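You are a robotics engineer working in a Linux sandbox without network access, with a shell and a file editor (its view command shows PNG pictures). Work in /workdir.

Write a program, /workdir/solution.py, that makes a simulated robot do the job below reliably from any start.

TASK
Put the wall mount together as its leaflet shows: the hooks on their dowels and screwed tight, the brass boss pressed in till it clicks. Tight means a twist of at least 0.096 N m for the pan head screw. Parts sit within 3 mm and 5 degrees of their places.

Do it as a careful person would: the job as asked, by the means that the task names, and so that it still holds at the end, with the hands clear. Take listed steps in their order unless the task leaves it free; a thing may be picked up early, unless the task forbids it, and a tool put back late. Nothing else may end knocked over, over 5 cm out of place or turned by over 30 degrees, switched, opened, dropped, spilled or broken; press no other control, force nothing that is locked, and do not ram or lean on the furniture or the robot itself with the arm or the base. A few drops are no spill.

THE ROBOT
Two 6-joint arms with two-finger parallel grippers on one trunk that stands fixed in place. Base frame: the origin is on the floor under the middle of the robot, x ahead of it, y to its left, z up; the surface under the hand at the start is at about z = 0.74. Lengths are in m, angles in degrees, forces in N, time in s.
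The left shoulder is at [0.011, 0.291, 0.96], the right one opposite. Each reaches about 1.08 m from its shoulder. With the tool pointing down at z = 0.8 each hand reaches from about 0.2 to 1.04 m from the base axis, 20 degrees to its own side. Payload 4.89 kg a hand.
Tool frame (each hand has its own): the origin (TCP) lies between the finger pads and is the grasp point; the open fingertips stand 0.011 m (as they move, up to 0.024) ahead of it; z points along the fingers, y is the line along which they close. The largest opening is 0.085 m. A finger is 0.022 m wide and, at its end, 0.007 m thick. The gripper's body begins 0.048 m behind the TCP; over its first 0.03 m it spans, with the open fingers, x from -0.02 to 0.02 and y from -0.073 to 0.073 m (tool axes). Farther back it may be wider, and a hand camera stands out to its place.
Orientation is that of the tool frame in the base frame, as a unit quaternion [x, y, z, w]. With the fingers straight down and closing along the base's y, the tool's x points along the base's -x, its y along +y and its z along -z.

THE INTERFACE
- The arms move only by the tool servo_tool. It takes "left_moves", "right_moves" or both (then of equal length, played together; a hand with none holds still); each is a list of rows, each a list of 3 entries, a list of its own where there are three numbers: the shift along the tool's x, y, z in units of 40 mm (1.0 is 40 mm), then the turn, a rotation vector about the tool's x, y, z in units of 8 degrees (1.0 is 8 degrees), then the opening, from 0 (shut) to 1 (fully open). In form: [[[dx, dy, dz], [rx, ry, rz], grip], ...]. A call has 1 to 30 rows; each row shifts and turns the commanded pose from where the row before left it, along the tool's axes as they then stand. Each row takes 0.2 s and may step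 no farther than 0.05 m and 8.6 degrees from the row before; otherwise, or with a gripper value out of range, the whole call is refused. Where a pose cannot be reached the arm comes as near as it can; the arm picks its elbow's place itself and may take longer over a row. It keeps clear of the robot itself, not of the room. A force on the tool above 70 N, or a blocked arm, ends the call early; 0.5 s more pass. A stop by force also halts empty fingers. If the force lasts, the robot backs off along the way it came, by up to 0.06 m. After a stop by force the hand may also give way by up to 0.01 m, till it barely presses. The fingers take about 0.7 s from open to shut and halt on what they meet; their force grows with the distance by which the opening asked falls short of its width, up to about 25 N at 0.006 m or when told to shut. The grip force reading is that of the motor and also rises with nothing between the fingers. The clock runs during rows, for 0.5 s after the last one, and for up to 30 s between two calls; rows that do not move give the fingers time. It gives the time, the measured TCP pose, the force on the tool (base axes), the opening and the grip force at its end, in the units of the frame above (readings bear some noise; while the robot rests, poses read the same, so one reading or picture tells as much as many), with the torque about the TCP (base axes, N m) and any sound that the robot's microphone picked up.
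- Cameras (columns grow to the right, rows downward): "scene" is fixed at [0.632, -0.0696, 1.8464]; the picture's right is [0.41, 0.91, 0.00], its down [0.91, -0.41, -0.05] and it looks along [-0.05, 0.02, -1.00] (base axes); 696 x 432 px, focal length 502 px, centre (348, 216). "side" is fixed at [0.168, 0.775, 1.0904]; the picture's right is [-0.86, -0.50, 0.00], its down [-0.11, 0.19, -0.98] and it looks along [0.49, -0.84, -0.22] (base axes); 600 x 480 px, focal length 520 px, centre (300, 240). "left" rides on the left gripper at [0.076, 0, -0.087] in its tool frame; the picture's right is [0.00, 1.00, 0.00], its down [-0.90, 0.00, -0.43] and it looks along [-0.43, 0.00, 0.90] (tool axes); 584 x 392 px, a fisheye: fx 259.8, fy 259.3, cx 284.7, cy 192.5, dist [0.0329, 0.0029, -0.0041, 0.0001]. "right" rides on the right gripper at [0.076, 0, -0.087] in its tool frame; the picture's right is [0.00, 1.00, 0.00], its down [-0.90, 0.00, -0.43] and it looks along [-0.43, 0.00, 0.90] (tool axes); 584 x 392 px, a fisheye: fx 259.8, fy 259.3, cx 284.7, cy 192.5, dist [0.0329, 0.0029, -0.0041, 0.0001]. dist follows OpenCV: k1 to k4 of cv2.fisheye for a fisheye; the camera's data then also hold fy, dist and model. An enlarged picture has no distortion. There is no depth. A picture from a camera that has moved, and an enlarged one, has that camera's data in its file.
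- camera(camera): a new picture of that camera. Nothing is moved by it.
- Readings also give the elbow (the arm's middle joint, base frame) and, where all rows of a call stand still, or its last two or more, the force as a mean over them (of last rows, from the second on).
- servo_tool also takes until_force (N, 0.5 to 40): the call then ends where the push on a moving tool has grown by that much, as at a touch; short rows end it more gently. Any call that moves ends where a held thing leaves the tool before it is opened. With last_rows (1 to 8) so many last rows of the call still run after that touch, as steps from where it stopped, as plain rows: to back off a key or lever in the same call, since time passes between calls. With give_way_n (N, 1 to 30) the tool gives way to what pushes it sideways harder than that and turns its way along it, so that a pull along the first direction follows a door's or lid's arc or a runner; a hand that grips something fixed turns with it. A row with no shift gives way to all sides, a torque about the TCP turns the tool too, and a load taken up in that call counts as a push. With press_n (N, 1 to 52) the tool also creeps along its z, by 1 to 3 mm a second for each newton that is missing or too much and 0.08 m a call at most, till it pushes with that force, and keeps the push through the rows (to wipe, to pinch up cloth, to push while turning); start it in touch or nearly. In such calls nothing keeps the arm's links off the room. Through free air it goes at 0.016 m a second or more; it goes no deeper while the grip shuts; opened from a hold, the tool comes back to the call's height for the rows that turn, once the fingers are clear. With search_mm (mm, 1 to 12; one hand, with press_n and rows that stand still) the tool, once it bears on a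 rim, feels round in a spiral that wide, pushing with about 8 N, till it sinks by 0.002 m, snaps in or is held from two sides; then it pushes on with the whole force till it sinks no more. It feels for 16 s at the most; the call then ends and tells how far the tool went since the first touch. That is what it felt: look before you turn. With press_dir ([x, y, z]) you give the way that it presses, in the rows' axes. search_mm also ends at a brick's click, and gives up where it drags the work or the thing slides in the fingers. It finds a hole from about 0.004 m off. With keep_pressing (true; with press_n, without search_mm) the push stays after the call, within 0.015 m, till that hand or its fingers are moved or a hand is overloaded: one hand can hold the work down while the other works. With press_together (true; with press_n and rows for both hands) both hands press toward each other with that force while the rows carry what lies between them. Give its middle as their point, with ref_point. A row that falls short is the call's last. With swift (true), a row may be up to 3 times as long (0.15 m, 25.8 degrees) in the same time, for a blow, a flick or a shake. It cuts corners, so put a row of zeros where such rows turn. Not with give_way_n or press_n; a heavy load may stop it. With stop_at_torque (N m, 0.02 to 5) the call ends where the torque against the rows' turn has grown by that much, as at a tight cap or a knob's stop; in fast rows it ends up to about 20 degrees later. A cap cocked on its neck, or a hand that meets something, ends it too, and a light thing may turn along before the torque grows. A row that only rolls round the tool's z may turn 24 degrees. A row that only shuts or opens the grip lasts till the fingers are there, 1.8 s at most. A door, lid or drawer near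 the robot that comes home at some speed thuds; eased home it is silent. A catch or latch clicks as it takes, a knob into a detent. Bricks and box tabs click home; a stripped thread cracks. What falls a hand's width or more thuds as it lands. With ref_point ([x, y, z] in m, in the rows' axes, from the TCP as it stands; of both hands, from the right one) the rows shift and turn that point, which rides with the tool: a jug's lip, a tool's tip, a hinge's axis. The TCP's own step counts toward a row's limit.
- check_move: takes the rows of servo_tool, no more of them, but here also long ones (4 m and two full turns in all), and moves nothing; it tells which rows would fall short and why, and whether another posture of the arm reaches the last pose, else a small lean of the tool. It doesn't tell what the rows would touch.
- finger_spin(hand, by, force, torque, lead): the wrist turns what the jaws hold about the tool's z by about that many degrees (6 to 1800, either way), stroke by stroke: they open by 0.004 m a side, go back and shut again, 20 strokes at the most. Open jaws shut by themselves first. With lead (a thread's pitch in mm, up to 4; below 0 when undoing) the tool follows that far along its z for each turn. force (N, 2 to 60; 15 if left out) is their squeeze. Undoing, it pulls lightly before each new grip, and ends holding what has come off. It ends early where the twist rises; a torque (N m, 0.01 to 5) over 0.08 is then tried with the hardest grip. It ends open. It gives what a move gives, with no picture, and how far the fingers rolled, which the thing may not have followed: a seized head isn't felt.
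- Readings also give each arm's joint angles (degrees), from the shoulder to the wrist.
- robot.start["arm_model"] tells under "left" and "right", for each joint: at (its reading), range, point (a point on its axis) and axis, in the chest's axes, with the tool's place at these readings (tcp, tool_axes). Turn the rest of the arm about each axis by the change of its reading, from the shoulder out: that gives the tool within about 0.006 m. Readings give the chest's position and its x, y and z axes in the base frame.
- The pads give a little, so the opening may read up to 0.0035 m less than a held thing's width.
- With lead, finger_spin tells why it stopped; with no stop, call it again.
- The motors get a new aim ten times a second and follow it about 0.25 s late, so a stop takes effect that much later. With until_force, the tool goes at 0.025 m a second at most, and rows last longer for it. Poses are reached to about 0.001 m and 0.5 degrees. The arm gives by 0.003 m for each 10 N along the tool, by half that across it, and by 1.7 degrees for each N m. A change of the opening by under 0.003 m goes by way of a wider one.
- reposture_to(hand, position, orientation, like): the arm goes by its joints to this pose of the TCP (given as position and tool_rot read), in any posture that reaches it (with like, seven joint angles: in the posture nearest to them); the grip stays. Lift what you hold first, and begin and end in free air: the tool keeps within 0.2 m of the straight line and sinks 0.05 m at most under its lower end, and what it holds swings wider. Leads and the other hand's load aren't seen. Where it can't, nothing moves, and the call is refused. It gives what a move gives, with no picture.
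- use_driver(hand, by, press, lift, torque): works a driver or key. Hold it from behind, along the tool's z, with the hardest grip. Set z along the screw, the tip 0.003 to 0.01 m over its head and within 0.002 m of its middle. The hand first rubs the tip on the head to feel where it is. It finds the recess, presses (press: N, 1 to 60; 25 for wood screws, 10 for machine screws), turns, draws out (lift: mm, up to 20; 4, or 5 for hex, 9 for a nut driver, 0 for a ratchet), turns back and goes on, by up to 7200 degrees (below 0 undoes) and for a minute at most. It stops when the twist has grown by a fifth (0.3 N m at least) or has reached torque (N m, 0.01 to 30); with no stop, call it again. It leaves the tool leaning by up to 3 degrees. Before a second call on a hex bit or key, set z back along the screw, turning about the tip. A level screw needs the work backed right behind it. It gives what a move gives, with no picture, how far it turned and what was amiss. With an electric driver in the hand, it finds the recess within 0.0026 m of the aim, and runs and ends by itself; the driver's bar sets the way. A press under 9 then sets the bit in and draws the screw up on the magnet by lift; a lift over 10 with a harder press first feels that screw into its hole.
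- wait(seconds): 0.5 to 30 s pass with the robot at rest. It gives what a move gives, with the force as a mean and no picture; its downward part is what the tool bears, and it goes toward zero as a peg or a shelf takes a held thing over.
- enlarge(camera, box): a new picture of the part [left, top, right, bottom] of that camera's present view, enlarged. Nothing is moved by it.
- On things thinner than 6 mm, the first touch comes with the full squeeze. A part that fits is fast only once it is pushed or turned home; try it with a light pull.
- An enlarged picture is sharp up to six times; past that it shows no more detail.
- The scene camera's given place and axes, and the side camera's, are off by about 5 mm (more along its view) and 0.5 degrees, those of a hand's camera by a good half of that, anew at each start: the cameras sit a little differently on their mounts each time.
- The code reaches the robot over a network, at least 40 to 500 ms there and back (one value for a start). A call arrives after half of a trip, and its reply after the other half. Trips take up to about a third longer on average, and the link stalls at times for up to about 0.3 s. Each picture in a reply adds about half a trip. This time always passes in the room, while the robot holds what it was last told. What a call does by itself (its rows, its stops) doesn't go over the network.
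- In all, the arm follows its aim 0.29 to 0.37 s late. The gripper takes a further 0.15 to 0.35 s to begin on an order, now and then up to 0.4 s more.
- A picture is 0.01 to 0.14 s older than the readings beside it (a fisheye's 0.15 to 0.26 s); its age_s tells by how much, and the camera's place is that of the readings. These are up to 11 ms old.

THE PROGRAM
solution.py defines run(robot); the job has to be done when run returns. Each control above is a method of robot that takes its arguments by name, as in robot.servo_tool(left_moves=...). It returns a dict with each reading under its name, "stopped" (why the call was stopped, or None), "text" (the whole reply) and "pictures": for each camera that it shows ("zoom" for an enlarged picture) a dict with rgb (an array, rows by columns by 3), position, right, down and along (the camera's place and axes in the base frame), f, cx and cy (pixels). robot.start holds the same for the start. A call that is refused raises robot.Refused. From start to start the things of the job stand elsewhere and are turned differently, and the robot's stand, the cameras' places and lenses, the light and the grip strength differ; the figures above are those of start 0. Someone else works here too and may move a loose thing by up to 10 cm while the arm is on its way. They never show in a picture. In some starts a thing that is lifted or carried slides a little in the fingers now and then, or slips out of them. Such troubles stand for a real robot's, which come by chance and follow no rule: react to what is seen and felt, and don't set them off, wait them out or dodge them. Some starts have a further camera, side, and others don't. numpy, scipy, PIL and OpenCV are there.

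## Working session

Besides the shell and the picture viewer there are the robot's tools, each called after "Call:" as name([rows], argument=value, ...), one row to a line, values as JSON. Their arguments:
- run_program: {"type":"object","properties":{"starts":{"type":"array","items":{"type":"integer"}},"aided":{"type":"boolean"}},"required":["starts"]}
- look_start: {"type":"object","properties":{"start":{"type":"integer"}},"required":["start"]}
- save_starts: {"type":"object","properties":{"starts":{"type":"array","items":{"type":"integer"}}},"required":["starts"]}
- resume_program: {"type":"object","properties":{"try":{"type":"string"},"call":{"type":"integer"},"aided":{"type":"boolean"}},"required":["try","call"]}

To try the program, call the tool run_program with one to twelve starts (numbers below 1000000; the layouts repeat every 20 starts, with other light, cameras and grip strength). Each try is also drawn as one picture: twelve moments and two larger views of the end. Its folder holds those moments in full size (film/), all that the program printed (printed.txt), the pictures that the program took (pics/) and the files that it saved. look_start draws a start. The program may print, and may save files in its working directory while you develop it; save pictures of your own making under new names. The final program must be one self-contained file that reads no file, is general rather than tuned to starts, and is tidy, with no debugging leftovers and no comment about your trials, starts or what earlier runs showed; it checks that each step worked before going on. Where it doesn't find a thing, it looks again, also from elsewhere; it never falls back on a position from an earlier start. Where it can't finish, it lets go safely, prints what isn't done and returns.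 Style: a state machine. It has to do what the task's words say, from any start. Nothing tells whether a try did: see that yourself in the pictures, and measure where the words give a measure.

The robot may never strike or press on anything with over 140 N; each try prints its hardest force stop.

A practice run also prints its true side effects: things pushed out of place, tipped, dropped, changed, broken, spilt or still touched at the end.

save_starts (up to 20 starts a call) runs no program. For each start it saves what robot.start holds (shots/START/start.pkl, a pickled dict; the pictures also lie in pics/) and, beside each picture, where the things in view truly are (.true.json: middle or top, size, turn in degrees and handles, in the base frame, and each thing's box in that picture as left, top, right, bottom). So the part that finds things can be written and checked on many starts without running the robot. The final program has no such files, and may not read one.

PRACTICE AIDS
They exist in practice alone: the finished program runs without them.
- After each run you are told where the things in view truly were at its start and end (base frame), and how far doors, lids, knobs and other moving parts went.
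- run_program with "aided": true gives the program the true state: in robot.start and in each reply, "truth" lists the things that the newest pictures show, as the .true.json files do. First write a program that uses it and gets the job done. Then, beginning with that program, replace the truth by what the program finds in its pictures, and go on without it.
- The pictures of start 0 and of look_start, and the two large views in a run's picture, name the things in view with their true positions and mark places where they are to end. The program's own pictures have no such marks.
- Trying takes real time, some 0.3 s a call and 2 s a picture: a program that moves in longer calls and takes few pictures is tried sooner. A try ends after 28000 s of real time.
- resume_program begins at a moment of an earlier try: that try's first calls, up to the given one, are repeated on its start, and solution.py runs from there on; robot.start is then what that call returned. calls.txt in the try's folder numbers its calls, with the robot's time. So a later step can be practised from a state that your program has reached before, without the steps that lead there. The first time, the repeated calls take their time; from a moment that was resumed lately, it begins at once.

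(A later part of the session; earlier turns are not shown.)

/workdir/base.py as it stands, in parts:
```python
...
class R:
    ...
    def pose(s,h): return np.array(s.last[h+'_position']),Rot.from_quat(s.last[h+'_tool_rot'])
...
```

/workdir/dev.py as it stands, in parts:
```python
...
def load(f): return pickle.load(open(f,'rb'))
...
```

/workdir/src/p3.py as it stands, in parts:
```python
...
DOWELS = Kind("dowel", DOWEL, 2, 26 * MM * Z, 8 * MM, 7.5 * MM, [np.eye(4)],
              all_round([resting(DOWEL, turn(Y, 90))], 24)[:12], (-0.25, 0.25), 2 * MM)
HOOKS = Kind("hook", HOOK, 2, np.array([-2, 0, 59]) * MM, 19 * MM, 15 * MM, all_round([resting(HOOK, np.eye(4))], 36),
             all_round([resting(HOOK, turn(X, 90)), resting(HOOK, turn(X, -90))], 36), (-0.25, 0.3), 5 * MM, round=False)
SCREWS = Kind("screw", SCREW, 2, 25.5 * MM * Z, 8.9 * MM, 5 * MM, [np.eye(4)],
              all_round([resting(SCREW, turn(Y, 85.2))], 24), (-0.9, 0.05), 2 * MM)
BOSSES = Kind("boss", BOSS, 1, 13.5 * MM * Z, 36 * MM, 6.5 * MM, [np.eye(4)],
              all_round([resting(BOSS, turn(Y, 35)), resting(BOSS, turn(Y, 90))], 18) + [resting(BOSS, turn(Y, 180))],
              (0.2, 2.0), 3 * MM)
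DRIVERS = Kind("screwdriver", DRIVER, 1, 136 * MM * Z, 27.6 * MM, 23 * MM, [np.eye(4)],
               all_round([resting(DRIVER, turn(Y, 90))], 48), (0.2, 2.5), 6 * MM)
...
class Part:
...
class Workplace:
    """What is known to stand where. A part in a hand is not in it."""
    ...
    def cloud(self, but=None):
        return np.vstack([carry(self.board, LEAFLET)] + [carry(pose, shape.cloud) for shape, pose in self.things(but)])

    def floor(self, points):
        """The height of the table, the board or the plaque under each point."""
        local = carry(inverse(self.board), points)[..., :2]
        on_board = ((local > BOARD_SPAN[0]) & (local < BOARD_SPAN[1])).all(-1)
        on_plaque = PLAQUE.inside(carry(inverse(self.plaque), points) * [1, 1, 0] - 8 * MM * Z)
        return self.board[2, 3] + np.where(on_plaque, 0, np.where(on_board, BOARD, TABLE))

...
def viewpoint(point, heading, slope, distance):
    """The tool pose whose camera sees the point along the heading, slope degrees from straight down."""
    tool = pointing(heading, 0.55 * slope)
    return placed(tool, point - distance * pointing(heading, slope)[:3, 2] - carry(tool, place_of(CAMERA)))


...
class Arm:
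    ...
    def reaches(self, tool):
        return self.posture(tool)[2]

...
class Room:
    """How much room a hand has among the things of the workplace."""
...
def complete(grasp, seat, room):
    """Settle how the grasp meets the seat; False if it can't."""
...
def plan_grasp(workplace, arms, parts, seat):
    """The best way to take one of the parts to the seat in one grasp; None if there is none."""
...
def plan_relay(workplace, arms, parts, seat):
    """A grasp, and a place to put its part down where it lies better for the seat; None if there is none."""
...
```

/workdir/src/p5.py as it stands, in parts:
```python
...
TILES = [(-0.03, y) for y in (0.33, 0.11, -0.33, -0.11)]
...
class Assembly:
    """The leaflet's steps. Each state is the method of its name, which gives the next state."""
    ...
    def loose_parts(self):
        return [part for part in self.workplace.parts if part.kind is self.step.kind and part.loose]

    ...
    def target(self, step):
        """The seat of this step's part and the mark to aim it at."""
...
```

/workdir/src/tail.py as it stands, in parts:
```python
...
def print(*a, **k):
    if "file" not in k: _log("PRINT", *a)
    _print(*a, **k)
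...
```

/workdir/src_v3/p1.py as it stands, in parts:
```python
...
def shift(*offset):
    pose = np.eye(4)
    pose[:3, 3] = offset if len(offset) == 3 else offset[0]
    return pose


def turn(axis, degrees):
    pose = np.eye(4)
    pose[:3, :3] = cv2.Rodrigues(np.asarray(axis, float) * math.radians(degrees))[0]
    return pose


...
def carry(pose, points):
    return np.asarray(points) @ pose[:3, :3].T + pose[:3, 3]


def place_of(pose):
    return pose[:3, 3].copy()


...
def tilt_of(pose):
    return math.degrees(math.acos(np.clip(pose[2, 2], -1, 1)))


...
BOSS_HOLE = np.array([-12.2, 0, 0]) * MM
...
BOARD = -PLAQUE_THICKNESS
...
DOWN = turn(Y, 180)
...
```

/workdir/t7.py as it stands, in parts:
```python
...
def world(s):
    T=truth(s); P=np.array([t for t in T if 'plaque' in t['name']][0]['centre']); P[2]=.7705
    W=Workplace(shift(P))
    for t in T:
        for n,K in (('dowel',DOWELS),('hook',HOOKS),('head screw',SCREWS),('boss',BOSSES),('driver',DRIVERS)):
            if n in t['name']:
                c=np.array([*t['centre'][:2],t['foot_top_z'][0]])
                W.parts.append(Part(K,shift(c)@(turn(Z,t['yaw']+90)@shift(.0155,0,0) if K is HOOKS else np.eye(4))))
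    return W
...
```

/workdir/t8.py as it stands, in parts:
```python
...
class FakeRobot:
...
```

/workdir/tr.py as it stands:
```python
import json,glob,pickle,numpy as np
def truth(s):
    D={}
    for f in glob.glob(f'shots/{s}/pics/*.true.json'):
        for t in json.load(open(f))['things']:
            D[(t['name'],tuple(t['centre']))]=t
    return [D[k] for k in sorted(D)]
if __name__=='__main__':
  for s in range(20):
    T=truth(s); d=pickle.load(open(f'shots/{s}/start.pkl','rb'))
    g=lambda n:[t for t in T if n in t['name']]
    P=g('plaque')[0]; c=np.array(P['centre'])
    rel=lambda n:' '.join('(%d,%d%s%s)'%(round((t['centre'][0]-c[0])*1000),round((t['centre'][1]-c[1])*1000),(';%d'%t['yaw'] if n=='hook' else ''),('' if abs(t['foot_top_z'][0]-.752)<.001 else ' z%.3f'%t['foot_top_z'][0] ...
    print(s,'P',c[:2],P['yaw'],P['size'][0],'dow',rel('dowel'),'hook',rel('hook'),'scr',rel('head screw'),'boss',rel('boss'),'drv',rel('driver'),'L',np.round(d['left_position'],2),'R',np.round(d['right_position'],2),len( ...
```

View /workdir/runs/017_start26/film.png

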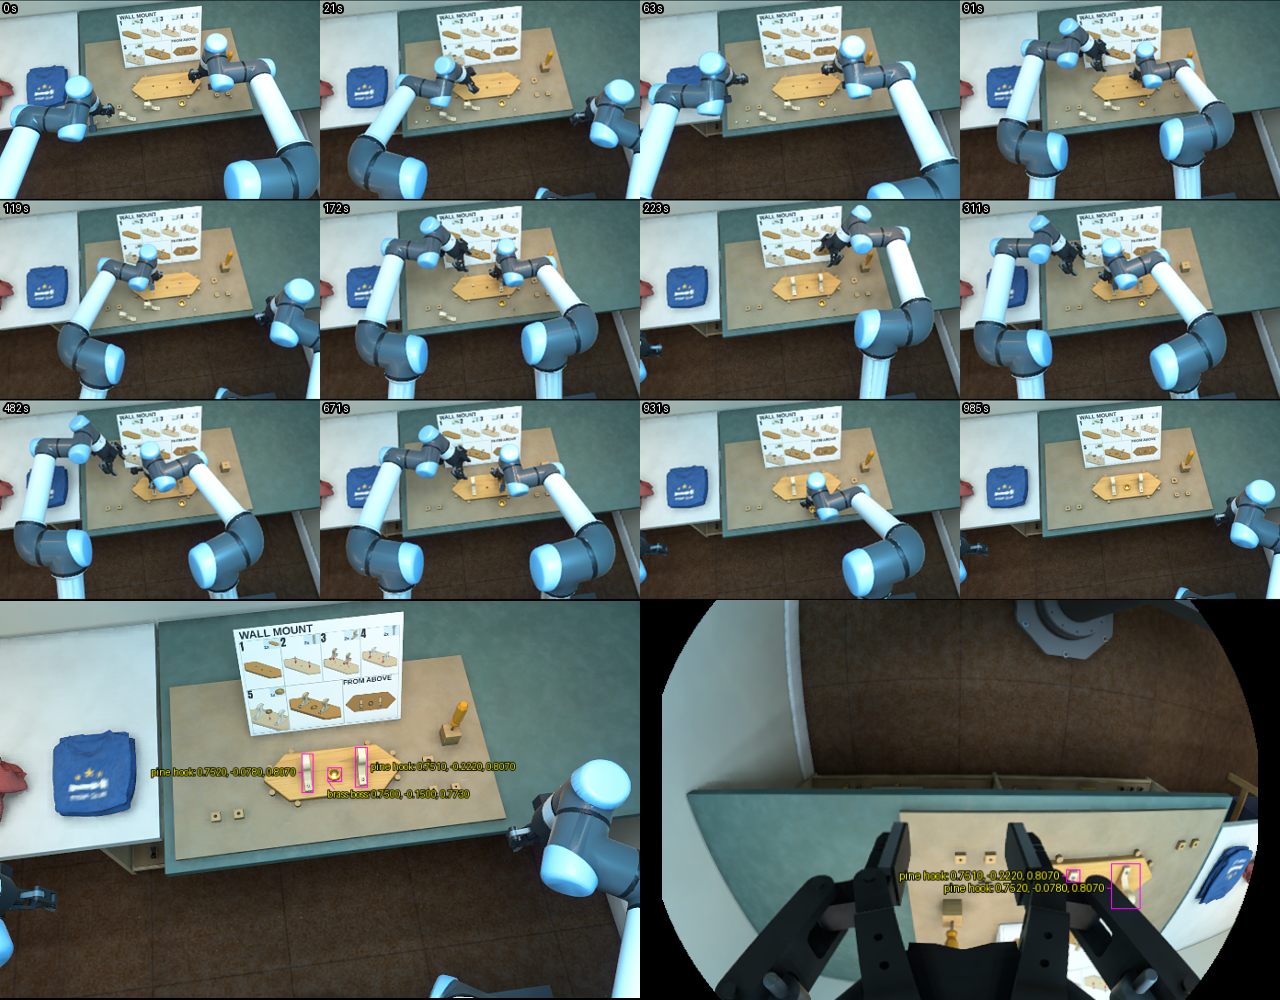

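```bash
cd /workdir && grep " cal " runs/017_start33/log.txt; awk '/== APPROACH put in the right dowel/{f=1} /== APPROACH put in the left dowel/{exit} f' runs/017_start33/log.txt | grep -E "mark|fit_held|until_force|==|truth|grasp|fit_seated" | cut -c1-230
```

```text
  34.0 cal right [0.14 1.31 0.15] [-0.17 -0.25  0.2 ] [762.51 -50.28 770.96] -0.08365706511791815
  34.0 cal left [ 0.02 -1.67  3.44] [ 0.13 -0.17  0.06] [762.51 -50.28 770.96] -0.08365706511791815
  64.4 == APPROACH put in the right dowel
  68.3 grasp left cost 18 lean 0 spin 0 short 0 [-132.28  179.68   -3.74]
  68.3 == PICK put in the right dowel
  75.3     #40 servo_ l n5 {'until_force': 5} at [-131.   180.2   23.3] F[ 0.2 -0.3  0.1] T[ 0.01  0.01 -0.01] w19.2 
  78.4 == AIM put in the right dowel
  89.4       mark 23 (array([0.51, 0.01, 0.  ]), array([  4.71, -72.28,  -0.04]))
  89.4       mark 24 (array([-0.46,  1.53,  0.  ]), array([  3.74, -70.75,  -0.04]))
  89.4       fit fit_held DOWEL [23, 24] 0.52 seen 0.38 at [  6.73 -57.04  14.43] d [ 0.4  -0.23 -0.02] dr [-0.28 -0.7  -0.02]
  89.4 truth [('dowel', [7.0, -57.0, 29.0], -87.0, 0), ('hook', [138.0, 283.0, 17.0], 68.0, 0), ('dowel', [-72.0, 283.0, -4.0], -144.0, 0), ('hook', [-146.0, 50.0, 17.0], -177.0, 0), ('screw', [-91.0, -8.0, -5.0], -1.0, 0), ('scre
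  89.4 == INSERT put in the right dowel
  99.8     #53 servo_ l n7 {'until_force': 3} at [  5.8 -72.1  41.2] F[-0.2 -0.4  0.4] T[-0.01 -0.02  0.03] w7.9 {'stopped': 'stopped in row 7 (left hand): the force on the tool changed by as much as was asked; the commanded pose 
 105.3     #57 servo_ l n7 {'until_force': 3} at [  6.8 -72.2  42.1] F[-0.5  0.7  0.7] T[0.03 0.04 0.  ] w7.9 {'stopped': 'stopped in row 5 (left hand): the force on the tool changed by as much as was asked; the commanded pose now
 114.7     #64 servo_ l n7 {'until_force': 3} at [  5.2 -72.3  41.5] F[ 0.  -0.4 -0.7] T[-0.03  0.01 -0.01] w7.9 {'stopped': 'stopped in row 6 (left hand): the force on the tool changed by as much as was asked; the commanded pose 
 116.0 == AIM put in the right dowel
 118.2       mark 25 (array([-1.18,  0.12,  0.  ]), array([  3.53, -72.16,  -0.04]))
 118.2       mark 26 (array([-1.17,  0.09,  0.  ]), array([  3.54, -72.19,  -0.04]))
 118.2       fit fit_held DOWEL [25, 26] 0.60 seen 0.38 at [  3.5  -60.82  18.19] d [-0.22  0.02  0.04] dr [ 0.14  0.07 -0.02]
 118.2 truth [('dowel', [4.0, -61.0, 33.0], -87.0, 1), ('hook', [138.0, 283.0, 17.0], 68.0, 0), ('dowel', [-72.0, 283.0, -4.0], -144.0, 0), ('hook', [-146.0, 50.0, 17.0], -177.0, 0), ('screw', [-91.0, -8.0, -5.0], -1.0, 0), ('scre
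 118.2 == INSERT put in the right dowel
 128.9     #74 servo_ l n7 {'until_force': 3} at [  4.8 -70.4  42.5] F[ 0.1  0.4 -0.3] T[ 0.02 -0.02 -0.03] w7.9 {'stopped': 'stopped in row 6 (left hand): the force on the tool changed by as much as was asked; the commanded pose 
 136.8     #80 servo_ l n7 {'until_force': 3} at [  4.4 -72.9  42.2] F[-0.1  0.5  0.5] T[-0.01 -0.01 -0.02] w7.9 {'stopped': 'stopped in row 5 (left hand): the force on the tool changed by as much as was asked; the commanded pose 
 146.0     #87 servo_ l n7 {'until_force': 3} at [  6.  -73.9  42.6] F[0.7 0.  1. ] T[ 0.02 -0.04  0.05] w7.9 {'stopped': 'stopped in row 5 (left hand): the force on the tool changed by as much as was asked; the commanded pose now
 147.2 == AIM put in the right dowel
 151.9       mark 27 (array([-0.06,  0.18,  0.  ]), array([  3.47, -71.98,  -0.04]))
 151.9       mark 28 (array([ 0.37, -0.66,  0.  ]), array([  3.9 , -72.82,  -0.04]))
 151.9       fit fit_held DOWEL [27, 28] 0.55 seen 0.37 at [  2.84 -59.17  15.45] d [0.14 0.45 0.16] dr [ 0.19 -0.48 -0.01]
 151.9 truth [('dowel', [3.0, -59.0, 30.0], -87.0, 1), ('hook', [138.0, 283.0, 17.0], 68.0, 0), ('dowel', [-72.0, 283.0, -4.0], -144.0, 0), ('hook', [-146.0, 50.0, 17.0], -177.0, 0), ('screw', [-91.0, -8.0, -5.0], -1.0, 0), ('scre
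 151.9 == INSERT put in the right dowel
 162.2     #98 servo_ l n7 {'until_force': 3} at [  4.9 -71.9  41.4] F[-0.5 -0.2 -0.6] T[-0.01 -0.03 -0.02] w7.9 {'stopped': 'stopped in row 7 (left hand): the force on the tool changed by as much as was asked; the commanded pose 
 170.3     #104 servo_ l n7 {'until_force': 3} at [  4.6 -73.   42.1] F[-0.5  1.2  0.3] T[ 0.03 -0.02  0.  ] w7.9 {'stopped': 'stopped in row 6 (left hand): the force on the tool changed by as much as was asked; the commanded pose
 174.8     #107 servo_ l n7 {'until_force': 3} at [  5.8 -72.6  41.6] F[-0.1  0.2  1.8] T[ 0.02  0.01 -0.01] w7.9 {'stopped': 'stopped in row 6 (left hand): the force on the tool changed by as much as was asked; the commanded pose
 176.1 == AIM put in the right dowel
 178.4       mark 29 (array([ 0.1 , -0.16,  0.  ]), array([  3.57, -72.14,  -0.04]))
 178.4       mark 30 (array([-0.07, -0.07,  0.  ]), array([  3.4 , -72.05,  -0.04]))
 178.4       fit fit_held DOWEL [29, 30] 0.60 seen 0.38 at [  2.34 -61.07  16.88] d [ 0.02 -0.43 -0.08] dr [-0.07  0.4  -0.01]
 178.4 truth [('dowel', [3.0, -61.0, 31.0], -87.0, 1), ('hook', [138.0, 283.0, 17.0], 68.0, 0), ('dowel', [-72.0, 283.0, -4.0], -144.0, 0), ('hook', [-146.0, 50.0, 17.0], -177.0, 0), ('screw', [-91.0, -8.0, -5.0], -1.0, 0), ('scre
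 178.4 == INSERT put in the right dowel
 188.8     #117 servo_ l n7 {'until_force': 3} at [  3.5 -72.   42.4] F[0.1 0.  0.5] T[-0.02 -0.01  0.01] w7.9 {'stopped': 'stopped in row 4 (left hand): the force on the tool changed by as much as was asked; the commanded pose no
 194.2     #121 servo_ l n7 {'until_force': 3} at [  5.2 -73.9  42.6] F[0.1 1.1 0.7] T[-0.04 -0.01  0.03] w7.9 {'stopped': 'stopped in row 5 (left hand): the force on the tool changed by as much as was asked; the commanded pose no
 203.6     #128 servo_ l n7 {'until_force': 3} at [  4.8 -70.8  42.5] F[0.4 0.2 1. ] T[ 0.02 -0.02 -0.04] w7.9 {'stopped': 'stopped in row 6 (left hand): the force on the tool changed by as much as was asked; the commanded pose no
 204.8 == RECOVER put in the right dowel
 206.4 truth [('dowel', [3.0, -71.0, 39.0], -86.0, 1), ('hook', [138.0, 283.0, 17.0], 68.0, 0), ('dowel', [-72.0, 283.0, -4.0], -144.0, 0), ('hook', [-146.0, 50.0, 17.0], -177.0, 0), ('screw', [-91.0, -8.0, -5.0], -1.0, 0), ('scre
 206.4 == NEXT_STEP put in the right dowel
 206.4 == AIM put in the right dowel
 210.2       mark 31 (array([-0.93,  0.29,  0.  ]), array([  3.27, -72.  ,  -0.04]))
 210.2       mark 32 (array([-1.99,  1.44,  0.  ]), array([  2.21, -70.84,  -0.04]))
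 210.2       fit fit_held DOWEL [31, 32] 0.57 seen 0.38 at [  2.94 -60.54  16.88] d [-0.4   0.17 -0.08] dr [-0.14  0.15 -0.01]
 210.2 truth [('dowel', [3.0, -61.0, 31.0], -86.0, 1), ('hook', [138.0, 283.0, 17.0], 68.0, 0), ('dowel', [-72.0, 283.0, -4.0], -144.0, 0), ('hook', [-146.0, 50.0, 17.0], -177.0, 0), ('screw', [-91.0, -8.0, -5.0], -1.0, 0), ('scre
 210.2 == INSERT put in the right dowel
 218.9     #139 servo_ l n7 {'until_force': 3} at [  5.6 -71.5  42.2] F[ 0.3 -0.6  0.7] T[-0.07  0.    0.  ] w7.9 {'stopped': 'stopped in row 6 (left hand): the force on the tool changed by as much as was asked; the commanded pose
 228.7     #146 servo_ l n7 {'until_force': 3} at [  4.8 -72.7  38.1] F[ 0.   0.5 -0.2] T[ 0.04 -0.02  0.  ] w7.9 {'stopped': 'stopped in row 7 (left hand): the force on the tool changed by as much as was asked; the commanded pose
 231.2     #147 servo_ l n8 {'until_force': 4} at [  4.6 -72.7  27.7] F[-0.5  0.6  2.1] T[ 0.06 -0.01  0.  ] w7.9 
 231.2 == RELEASE put in the right dowel
 235.5 == CHECK put in the right dowel
 235.5       fit fit_seated DOWEL [33, 34] 0.68 seen 0.62 at [  3.46 -72.57 -14.63] d [ 0.19 -0.57  0.41] dr [-0.41 -0.24 -0.  ]
 235.5 truth [('dowel', [4.0, -72.0, 0.0], -86.0, 0), ('hook', [138.0, 283.0, 17.0], 68.0, 0), ('dowel', [-72.0, 283.0, -4.0], -144.0, 0), ('hook', [-146.0, 50.0, 17.0], -177.0, 0), ('screw', [-91.0, -8.0, -5.0], -1.0, 0), ('screw
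 235.5 == NEXT_STEP put in the right dowel
```

```bash
cd /workdir && cat t8.py; python3 tr.py | cut -c1-230
```

```text
from t7 import *
class FakeRobot:
    class Refused(Exception): pass
    def __init__(s,d): s.start=d
def asm(s):
    d=load(f'shots/{s}/start.pkl'); A=Assembly(FakeRobot(d)); A.workplace=A.hands.workplace=world(s); return A
if __name__=='__main__':
  for s in range(int(sys.argv[1]),20,2):
    A=asm(s); W=A.workplace; out=[]; t=time.time()
    for st in A.steps:
        A.step=st; seat,mark=A.target(st)
        if st.kind is DRIVERS and st is not A.steps[6]:
            ok=complete(g,seat,Room(W)); out.append('D%s sh%d sp%d'%(ok,g.short*1e3,g.spin))
            if not st.drives: W.parts.append(g.part)
            continue
        g=plan_grasp(W,A.hands.arms,A.loose_parts(),seat)
        if not g: out.append(st.kind.name+' NONE'); p=A.loose_parts()[0]
        else:
            p=g.part; out.append('%s %s c%d l%d s%d/%d sh%d'%(st.kind.name[0],g.arm.name[0],g.cost,round(tilt_of(g.held@DOWN)),g.arm.posture(p.pose@inverse(g.held))[1],g.arm.posture(seat_tool(seat,g))[1],g.short*1e3))
        if st.kind is DRIVERS: W.parts.remove(p); continue
        p.pose,p.loose,st.part=seat.pose@turn(Z,g.spin if g else 0),False,p
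    print(s,'%.0fs'%(time.time()-t),' | '.join(out),flush=True)
0 P [ 0.713 -0.05 ] -90.0 0.374 dow (-133,-42) (62,212) hook (-60,291;-91) (119,350;-7) scr (-183,-318) (-122,-351) boss (-29,-335) drv (65,-329) L [0.64 0.05 1.  ] R [ 0.48 -0.35  1.06] 4
1 P [ 0.713 -0.1  ] -90.0 0.374 dow (-170,292) (109,221) hook (-176,143;-55) (7,284;-115) scr (-115,-13) (72,-213) boss (-183,-100) drv (65,-329) L [0.58 0.23 1.06] R [ 0.58 -0.34  1.1 ] 4
2 P [ 0.763 -0.05 ] -90.0 0.374 dow (-164,169) (-109,378) hook (-114,176;-150) (48,414;8) scr (-136,-273) (-91,-38) boss (-21,-314) drv (65,-329) L [0.65 0.27 1.08] R [ 0.67 -0.31  1.  ] 4
3 P [0.663 0.05 ] -90.0 0.374 dow (-161,140) (123,237) hook (-136,369;59) (62,232;-88) scr (-51,-313) (32,-267) boss (-114,-168) drv (65,-329) L [0.62 0.37 1.08] R [ 0.54 -0.14  1.07] 4
4 P [ 0.463 -0.05 ] -90.0 0.374 dow (-95,201) (-66,399) hook (-103,298;-106) (118,277;30) scr (-143,-52) (49,-285) boss (-104,31) drv (65,-329) L [0.56 0.26 1.06] R [ 0.52 -0.21  1.04] 4
5 P [ 0.713 -0.1  ] -90.0 0.374 dow (-41,253) (9,436 z0.740) hook (-108,224;25) (147,275;83) scr (-174,-21) (-25,-308) boss (-151,-363) drv (65,-329) L [0.68 0.22 1.04] R [ 0.58 -0.32  1.  ] 4
6 P [ 0.763 -0.15 ] -90.0 0.374 dow (-160,324) (-158,378) hook (-153,221;-16) (-115,94;-10) scr (-156,-120) (-110,-323) boss (-109,-65) drv (65,-329) L [0.54 0.14 1.09] R [ 0.57 -0.25  1.01] 4
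7 P [ 0.713 -0.1  ] -90.0 0.374 dow (-101,388) (103,385) hook (-120,249;-12) (79,241;-115) scr (-119,-68) (-107,-388) boss (89,-237) drv (65,-329) L [0.63 0.2  1.03] R [ 0.64 -0.27  1.07] 4
8 P [ 0.763 -0.05 ] -90.0 0.374 dow (-139,114) (-115,369) hook (-181,-23;-166) (129,317;-1) scr (-123,-314) (60,-228) boss (-55,-314) drv (65,-331) L [0.52 0.22 1.09] R [ 0.67 -0.34  1.01] 4
9 P [ 0.763 -0.1  ] -90.0 0.374 dow (-169,170) (-122,268) hook (113,289;169) (114,369;110) scr (-88,-17) (-58,-254) boss (-119,-76) drv (65,-329) L [0.52 0.21 1.04] R [ 0.62 -0.25  1.  ] 4
10 P [0.763 0.05 ] -90.0 0.374 dow (-181,149) (-149,372) hook (-97,404;-82) (81,368;115) scr (-163,-202) (83,-220) boss (-144,-355) drv (65,-329) L [0.55 0.25 1.03] R [ 0.52 -0.2   1.1 ] 4
11 P [ 0.763 -0.1  ] -90.0 0.374 dow (-161,309) (13,264) hook (-140,139;3) (107,288;79) scr (-43,-350) (-7,-326) boss (-135,-271) drv (65,-329) L [0.55 0.12 1.06] R [ 0.67 -0.41  1.03] 4
12 P [ 0.663 -0.05 ] -90.0 0.374 dow (-96,230) (76,378) hook (-128,280;-85) (72,238;-89) scr (-132,-244) (-96,-407) boss (-110,-73) drv (65,-329) L [0.62 0.27 1.04] R [ 0.64 -0.23  1.08] 4
13 P [ 0.763 -0.05 ] -90.0 0.374 dow (-132,180) (-72,283) hook (-146,50;-177) (138,283;68) scr (-91,-8) (64,-212) boss (41,-260) drv (65,-329) L [0.52 0.2  1.09] R [ 0.69 -0.28  1.01] 4
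14 P [0.563 0.05 ] -90.0 0.374 dow (-101,92) (119,330) hook (-152,232;26) (-36,250;37) scr (-67,-363) (-55,-221) boss (-119,-152) drv (65,-329) L [0.69 0.41 1.01] R [ 0.51 -0.24  1.08] 4
15 P [0.763 0.   ] -90.0 0.374 dow (-162,-45) (12,357) hook (-136,183;-24) (94,386;-19) scr (-115,-366) (-107,-214) boss (-22,-372) drv (65,-329) L [0.54 0.13 1.1 ] R [ 0.66 -0.38  1.01] 4
16 P [0.713 0.   ] -90.0 0.374 dow (-116,99) (4,419) hook (27,292;159) (76,381;-124) scr (-180,-259) (-179,-94) boss (-131,52) drv (65,-329) L [0.5  0.33 1.03] R [ 0.54 -0.15  1.08] 4
17 P [0.763 0.05 ] -90.0 0.374 dow (-120,314) (-58,296) hook (-133,44;-119) (108,407;-145) scr (-99,-102) (-34,-392) boss (-93,-375) drv (65,-329) L [0.6  0.25 1.03] R [ 0.6  -0.25  1.05] 4
18 P [0.763 0.   ] -90.0 0.374 dow (-162,293) (-37,400) hook (22,278;116) (72,333;93) scr (-142,-169) (-25,-395) boss (-170,34) drv (65,-329) L [0.55 0.33 1.04] R [ 0.54 -0.14  1.07] 4
19 P [0.713 0.   ] -90.0 0.374 dow (20,209) (137,261) hook (-149,388;136) (-124,118;-46) scr (-139,-69) (62,-277) boss (-35,-275) drv (65,-329) L [0.58 0.29 1.1 ] R [ 0.65 -0.21  1.01] 4
```

```bash
cd /workdir && cat t7.py | head -30; python3 - <<'E'
from tr import *
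import itertools
m={}
for s in range(20):
    T=[t for t in truth(s) if any(k in t['name'] for k in('dowel','hook','head screw','boss','driver'))]
    for a,b in itertools.combinations(T,2):
        k=tuple(sorted((a['name'].split()[-1],b['name'].split()[-1]))); d=np.linalg.norm(np.subtract(a['centre'],b['centre'])[:2])
        m.setdefault(k,[]).append(round(d*1e3))
for k,v in m.items(): print(k,sorted(v)[:6])
E
```

```text
from dev import *
def world(s):
    T=truth(s); P=np.array([t for t in T if 'plaque' in t['name']][0]['centre']); P[2]=.7705
    W=Workplace(shift(P))
    for t in T:
        for n,K in (('dowel',DOWELS),('hook',HOOKS),('head screw',SCREWS),('boss',BOSSES),('driver',DRIVERS)):
            if n in t['name']:
                c=np.array([*t['centre'][:2],t['foot_top_z'][0]])
                W.parts.append(Part(K,shift(c)@(turn(Z,t['yaw']+90)@shift(.0155,0,0) if K is HOOKS else np.eye(4))))
    return W
if __name__=='__main__':
  for s in range(20):
    d=load(f'shots/{s}/start.pkl'); arms=[Arm(n,d) for n in ('left','right')]; W=world(s); out=[]; t=time.time()
    for K,seats in ((DOWELS,[Seat(W.plaque@shift(h-.015*Z),.015,.007) for h in DOWEL_HOLES]),(HOOKS,[Seat(W.plaque@shift(h),.015,.008) for h in DOWEL_HOLES]),(SCREWS,[Seat(W.plaque@shift(h),.011,.006) for h in PILOT_HOLES]),(BOSSES,[Seat(W.plaque@shift(BOSS_HOLE-.008*Z),.008,.004)])):
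        for seat in seats[::-1]:
            G=[(plan_grasp(W,arms,p,seat),p) for p in W.parts if p.kind is K and p.loose]
            G=[g for g in G if g[0]]
            if not G: out.append(K.name+' NONE'); p=[p for p in W.parts if p.kind is K and p.loose][0]
            else:
                g,p=min(G,key=lambda g:g[0].cost)
                out.append('%s %s c%d l%d s%d/%d sh%d'%(K.name[0],g.arm.name[0],g.cost,round(tilt_of(g.held@DOWN)),g.arm.posture(p.pose@inverse(g.held))[1],g.arm.posture(seat_tool(seat,g))[1],g.short*1e3))
            p.pose,p.loose=seat.pose,False
    print(s,'%.0fs'%(time.time()-t),' | '.join(out),flush=True)
('dowel', 'screwdriver') [349, 364, 453, 465, 490, 521]
('boss', 'screwdriver') [73, 87, 94, 95, 97, 114]
('screw', 'screwdriver') [47, 52, 70, 72, 92, 103]
('hook', 'screwdriver') [394, 422, 434, 460, 485, 511]
('dowel', 'dowel') [54, 65, 109, 119, 128, 165]
('boss', 'dowel') [49, 170, 245, 251, 259, 303]
('dowel', 'screw') [178, 192, 203, 204, 219, 258]
('dowel', 'hook') [50, 59, 61, 61, 73, 81]
('boss', 'screw') [53, 61, 67, 68, 72, 92]
('boss', 'hook') [159, 243, 267, 287, 289, 310]
('screw', 'screw') [43, 69, 95, 143, 152, 165]
('hook', 'screw') [80, 150, 168, 188, 215, 218]
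('hook', 'hook') [74, 80, 102, 117, 133, 182]
```

```bash
cd /workdir && sed -i 's/    W=Workplace(shift(P))/    W=Workplace(shift(P)); W.parts=[]/' t7.py && cat > t21.py <<'E'
# planner on random layouts
from t8 import *
def rworld(seed):
    r=np.random.default_rng(seed); P=np.array([r.choice([.413,.463,.563,.663,.713,.763,.763,.813]),r.choice([-.2,-.15,-.1,-.05,0,.05,.1]),.7705])
    W=Workplace(shift(P))
    for K,lo,hi in [(HOOKS,(-.18,-.05),(.15,.42))]*2+[(DOWELS,(-.18,-.05),(.14,.44))]*2+[(BOSSES,(-.185,-.38),(.09,.06))]+[(SCREWS,(-.185,-.41),(.09,0))]*2:
        for _ in range(999):
            c=P+np.r_[r.uniform(lo,hi),BOARD]; pose=shift(c)@turn(Z,r.uniform(0,360))@(shift(.0155,0,0) if K is HOOKS else np.eye(4))
            pts=carry(pose,K.shape.cloud)[:,:2]; cl=W.cloud()[:,:2]
            if np.linalg.norm(pts[:,None]-cl,axis=2).min()>.014 and W.floor(c)<P[2]-.01 and c[0]<.91: break
        W.parts.append(Part(K,pose))
    return W
for s in range(int(sys.argv[1]),int(sys.argv[2]),2):
    d=load('shots/0/start.pkl'); A=Assembly(FakeRobot(d)); W=A.workplace=A.hands.workplace=rworld(s); out=[]; t=time.time()
    for arm in A.hands.arms:
        n=sum(arm.reaches(viewpoint(carry(W.plaque,BOSS_HOLE),arm.side*h,sl,di)) for h,sl,di in ((-70, 45, 0.26), (0, 15, 0.22), (55, 35, 0.23), (0, 48, 0.25),(-35, 25, 0.27), (-100, 30, 0.24)))
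        out.append('v%d'%n)
    out.append('t%d'%sum(any(a.reaches(viewpoint(carry(W.board,(x,y,BOARD)),0,22,.43)) for a in A.hands.arms) for x,y in TILES))
    for st in A.steps:
        A.step=st; seat,mark=A.target(st)
        if st.kind is DRIVERS and st is not A.steps[6]:
            ok=g and complete(g,seat,Room(W)); out.append('D%s'%ok)
            if not st.drives and g: W.parts.append(g.part)
            continue
        g=plan_grasp(W,A.hands.arms,A.loose_parts(),seat)
        if not g:
            p=A.loose_parts()[0]; rl=plan_relay(W,A.hands.arms,A.loose_parts(),seat)
            out.append(st.kind.name+(' RELAY' if rl else ' NONE')+str(((p.middle-place_of(W.plaque))[:2]*1e3).round()))
            if rl: p=rl[0].part
        else:
            p=g.part; out.append('%s%s l%d'%(st.kind.name[0],g.arm.name[0],round(tilt_of(g.held@DOWN))))
        if st.kind is DRIVERS: W.parts.remove(p); continue
        p.pose,p.loose,st.part=seat.pose@turn(Z,g.spin if g else 0),False,p
    print(s,place_of(W.plaque)[:2],'%.0fs'%(time.time()-t),' '.join(out),flush=True)
E
(OMP_NUM_THREADS=1 timeout 560 python3 t21.py 0 120 > o0.txt 2>&1 &); OMP_NUM_THREADS=1 timeout 560 python3 t21.py 1 120 > o1.txt 2>&1; sleep 5; cat o0.txt o1.txt | wc -l; cat o0.txt o1.txt | grep -E "NONE|RELAY|DFalse|DNone|v[0-3] |t[0-3] |Error" | cut -c1-200
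```

```text
88
4 [0.76 0.1 ] 9s v6 v6 t4 dl l0 dl l0 hl l0 hook RELAY[-122.  360.] sl l0 sr l0 screwdriver RELAY[  65. -330.] DNone DNone br l0
10 [0.76 0.1 ] 28s v6 v6 t4 dl l0 dl l0 hl l0 hl l0 sr l0 sl l0 screwdriver RELAY[  65. -330.] DNone DNone bl l0
20 [ 0.81 -0.15] 10s v3 v6 t4 dr l0 dl l15 hr l0 hr l0 sr l0 sr l0 sr l0 DTrue DTrue br l0
30 [ 0.41 -0.15] 6s v6 v6 t3 dl l0 dl l0 hl l0 hr l0 sl l0 sl l0 sr l0 DTrue DTrue br l0
32 [ 0.81 -0.15] 9s v3 v6 t4 dr l0 dr l0 hook RELAY[ 47. 407.] hl l15 sr l0 sr l0 sr l0 DTrue DTrue br l0
34 [ 0.41 -0.2 ] 4s v6 v5 t3 dl l0 dr l0 hl l0 hl l0 sr l0 sl l0 sr l0 DTrue DTrue br l0
64 [0.71 0.1 ] 17s v6 v6 t4 dl l0 dl l0 hl l0 hook RELAY[-164.  401.] sr l0 sr l15 sr l0 DTrue DTrue bl l0
66 [0.81 0.1 ] 9s v6 v4 t4 dl l0 dl l0 hl l0 hook RELAY[-133.   69.] sl l0 sr l0 screwdriver RELAY[  65. -330.] DNone DNone br l15
72 [0.81 0.05] 13s v6 v6 t4 dl l0 dl l0 hl l0 hl l0 sr l0 sr l0 screwdriver NONE[  65. -330.] DNone DNone br l0
80 [0.81 0.05] 19s v6 v6 t4 dl l0 dl l0 hl l0 hl l0 sl l0 sr l0 screwdriver NONE[  65. -330.] DNone DNone br l0
82 [0.76 0.1 ] 17s v6 v6 t4 dl l0 dl l0 hl l0 hl l0 sl l0 sr l0 screwdriver RELAY[  65. -330.] DNone DNone br l0
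13 [0.81 0.1 ] 15s v6 v4 t4 dl l0 dl l0 hl l0 hook RELAY[  2. 289.] sl l0 sr l0 screwdriver RELAY[  65. -330.] DNone DNone bl l0
29 [ 0.81 -0.2 ] 9s v2 v6 t4 dr l0 dr l15 hr l0 hl l15 sr l0 sr l0 sr l0 DTrue DTrue br l0
35 [ 0.41 -0.1 ] 10s v6 v6 t3 dl l0 dl l0 hl l0 hr l0 sl l0 sl l15 sr l0 DTrue DTrue br l0
41 [0.76 0.1 ] 18s v6 v6 t4 dl l0 dl l0 hl l0 hl l0 sl l0 sr l0 screwdriver RELAY[  65. -330.] DNone DNone bl l0
49 [ 0.41 -0.1 ] 6s v6 v6 t3 dr l0 dr l0 hr l0 hl l0 sr l0 sr l0 sr l0 DTrue DTrue br l0
55 [0.81 0.05] 19s v6 v6 t4 dl l0 dl l0 hl l0 hl l0 sl l0 sr l0 screwdriver NONE[  65. -330.] DNone DNone br l0
71 [ 0.81 -0.15] 14s v3 v6 t4 dr l0 dr l15 hr l0 hl l15 sr l0 sr l0 sr l0 DTrue DTrue br l0
79 [0.41 0.1 ] 12s v6 v6 t3 dl l0 dl l30 hl l0 hl l30 sr l0 sr l0 sr l0 DTrue DTrue bl l0
```

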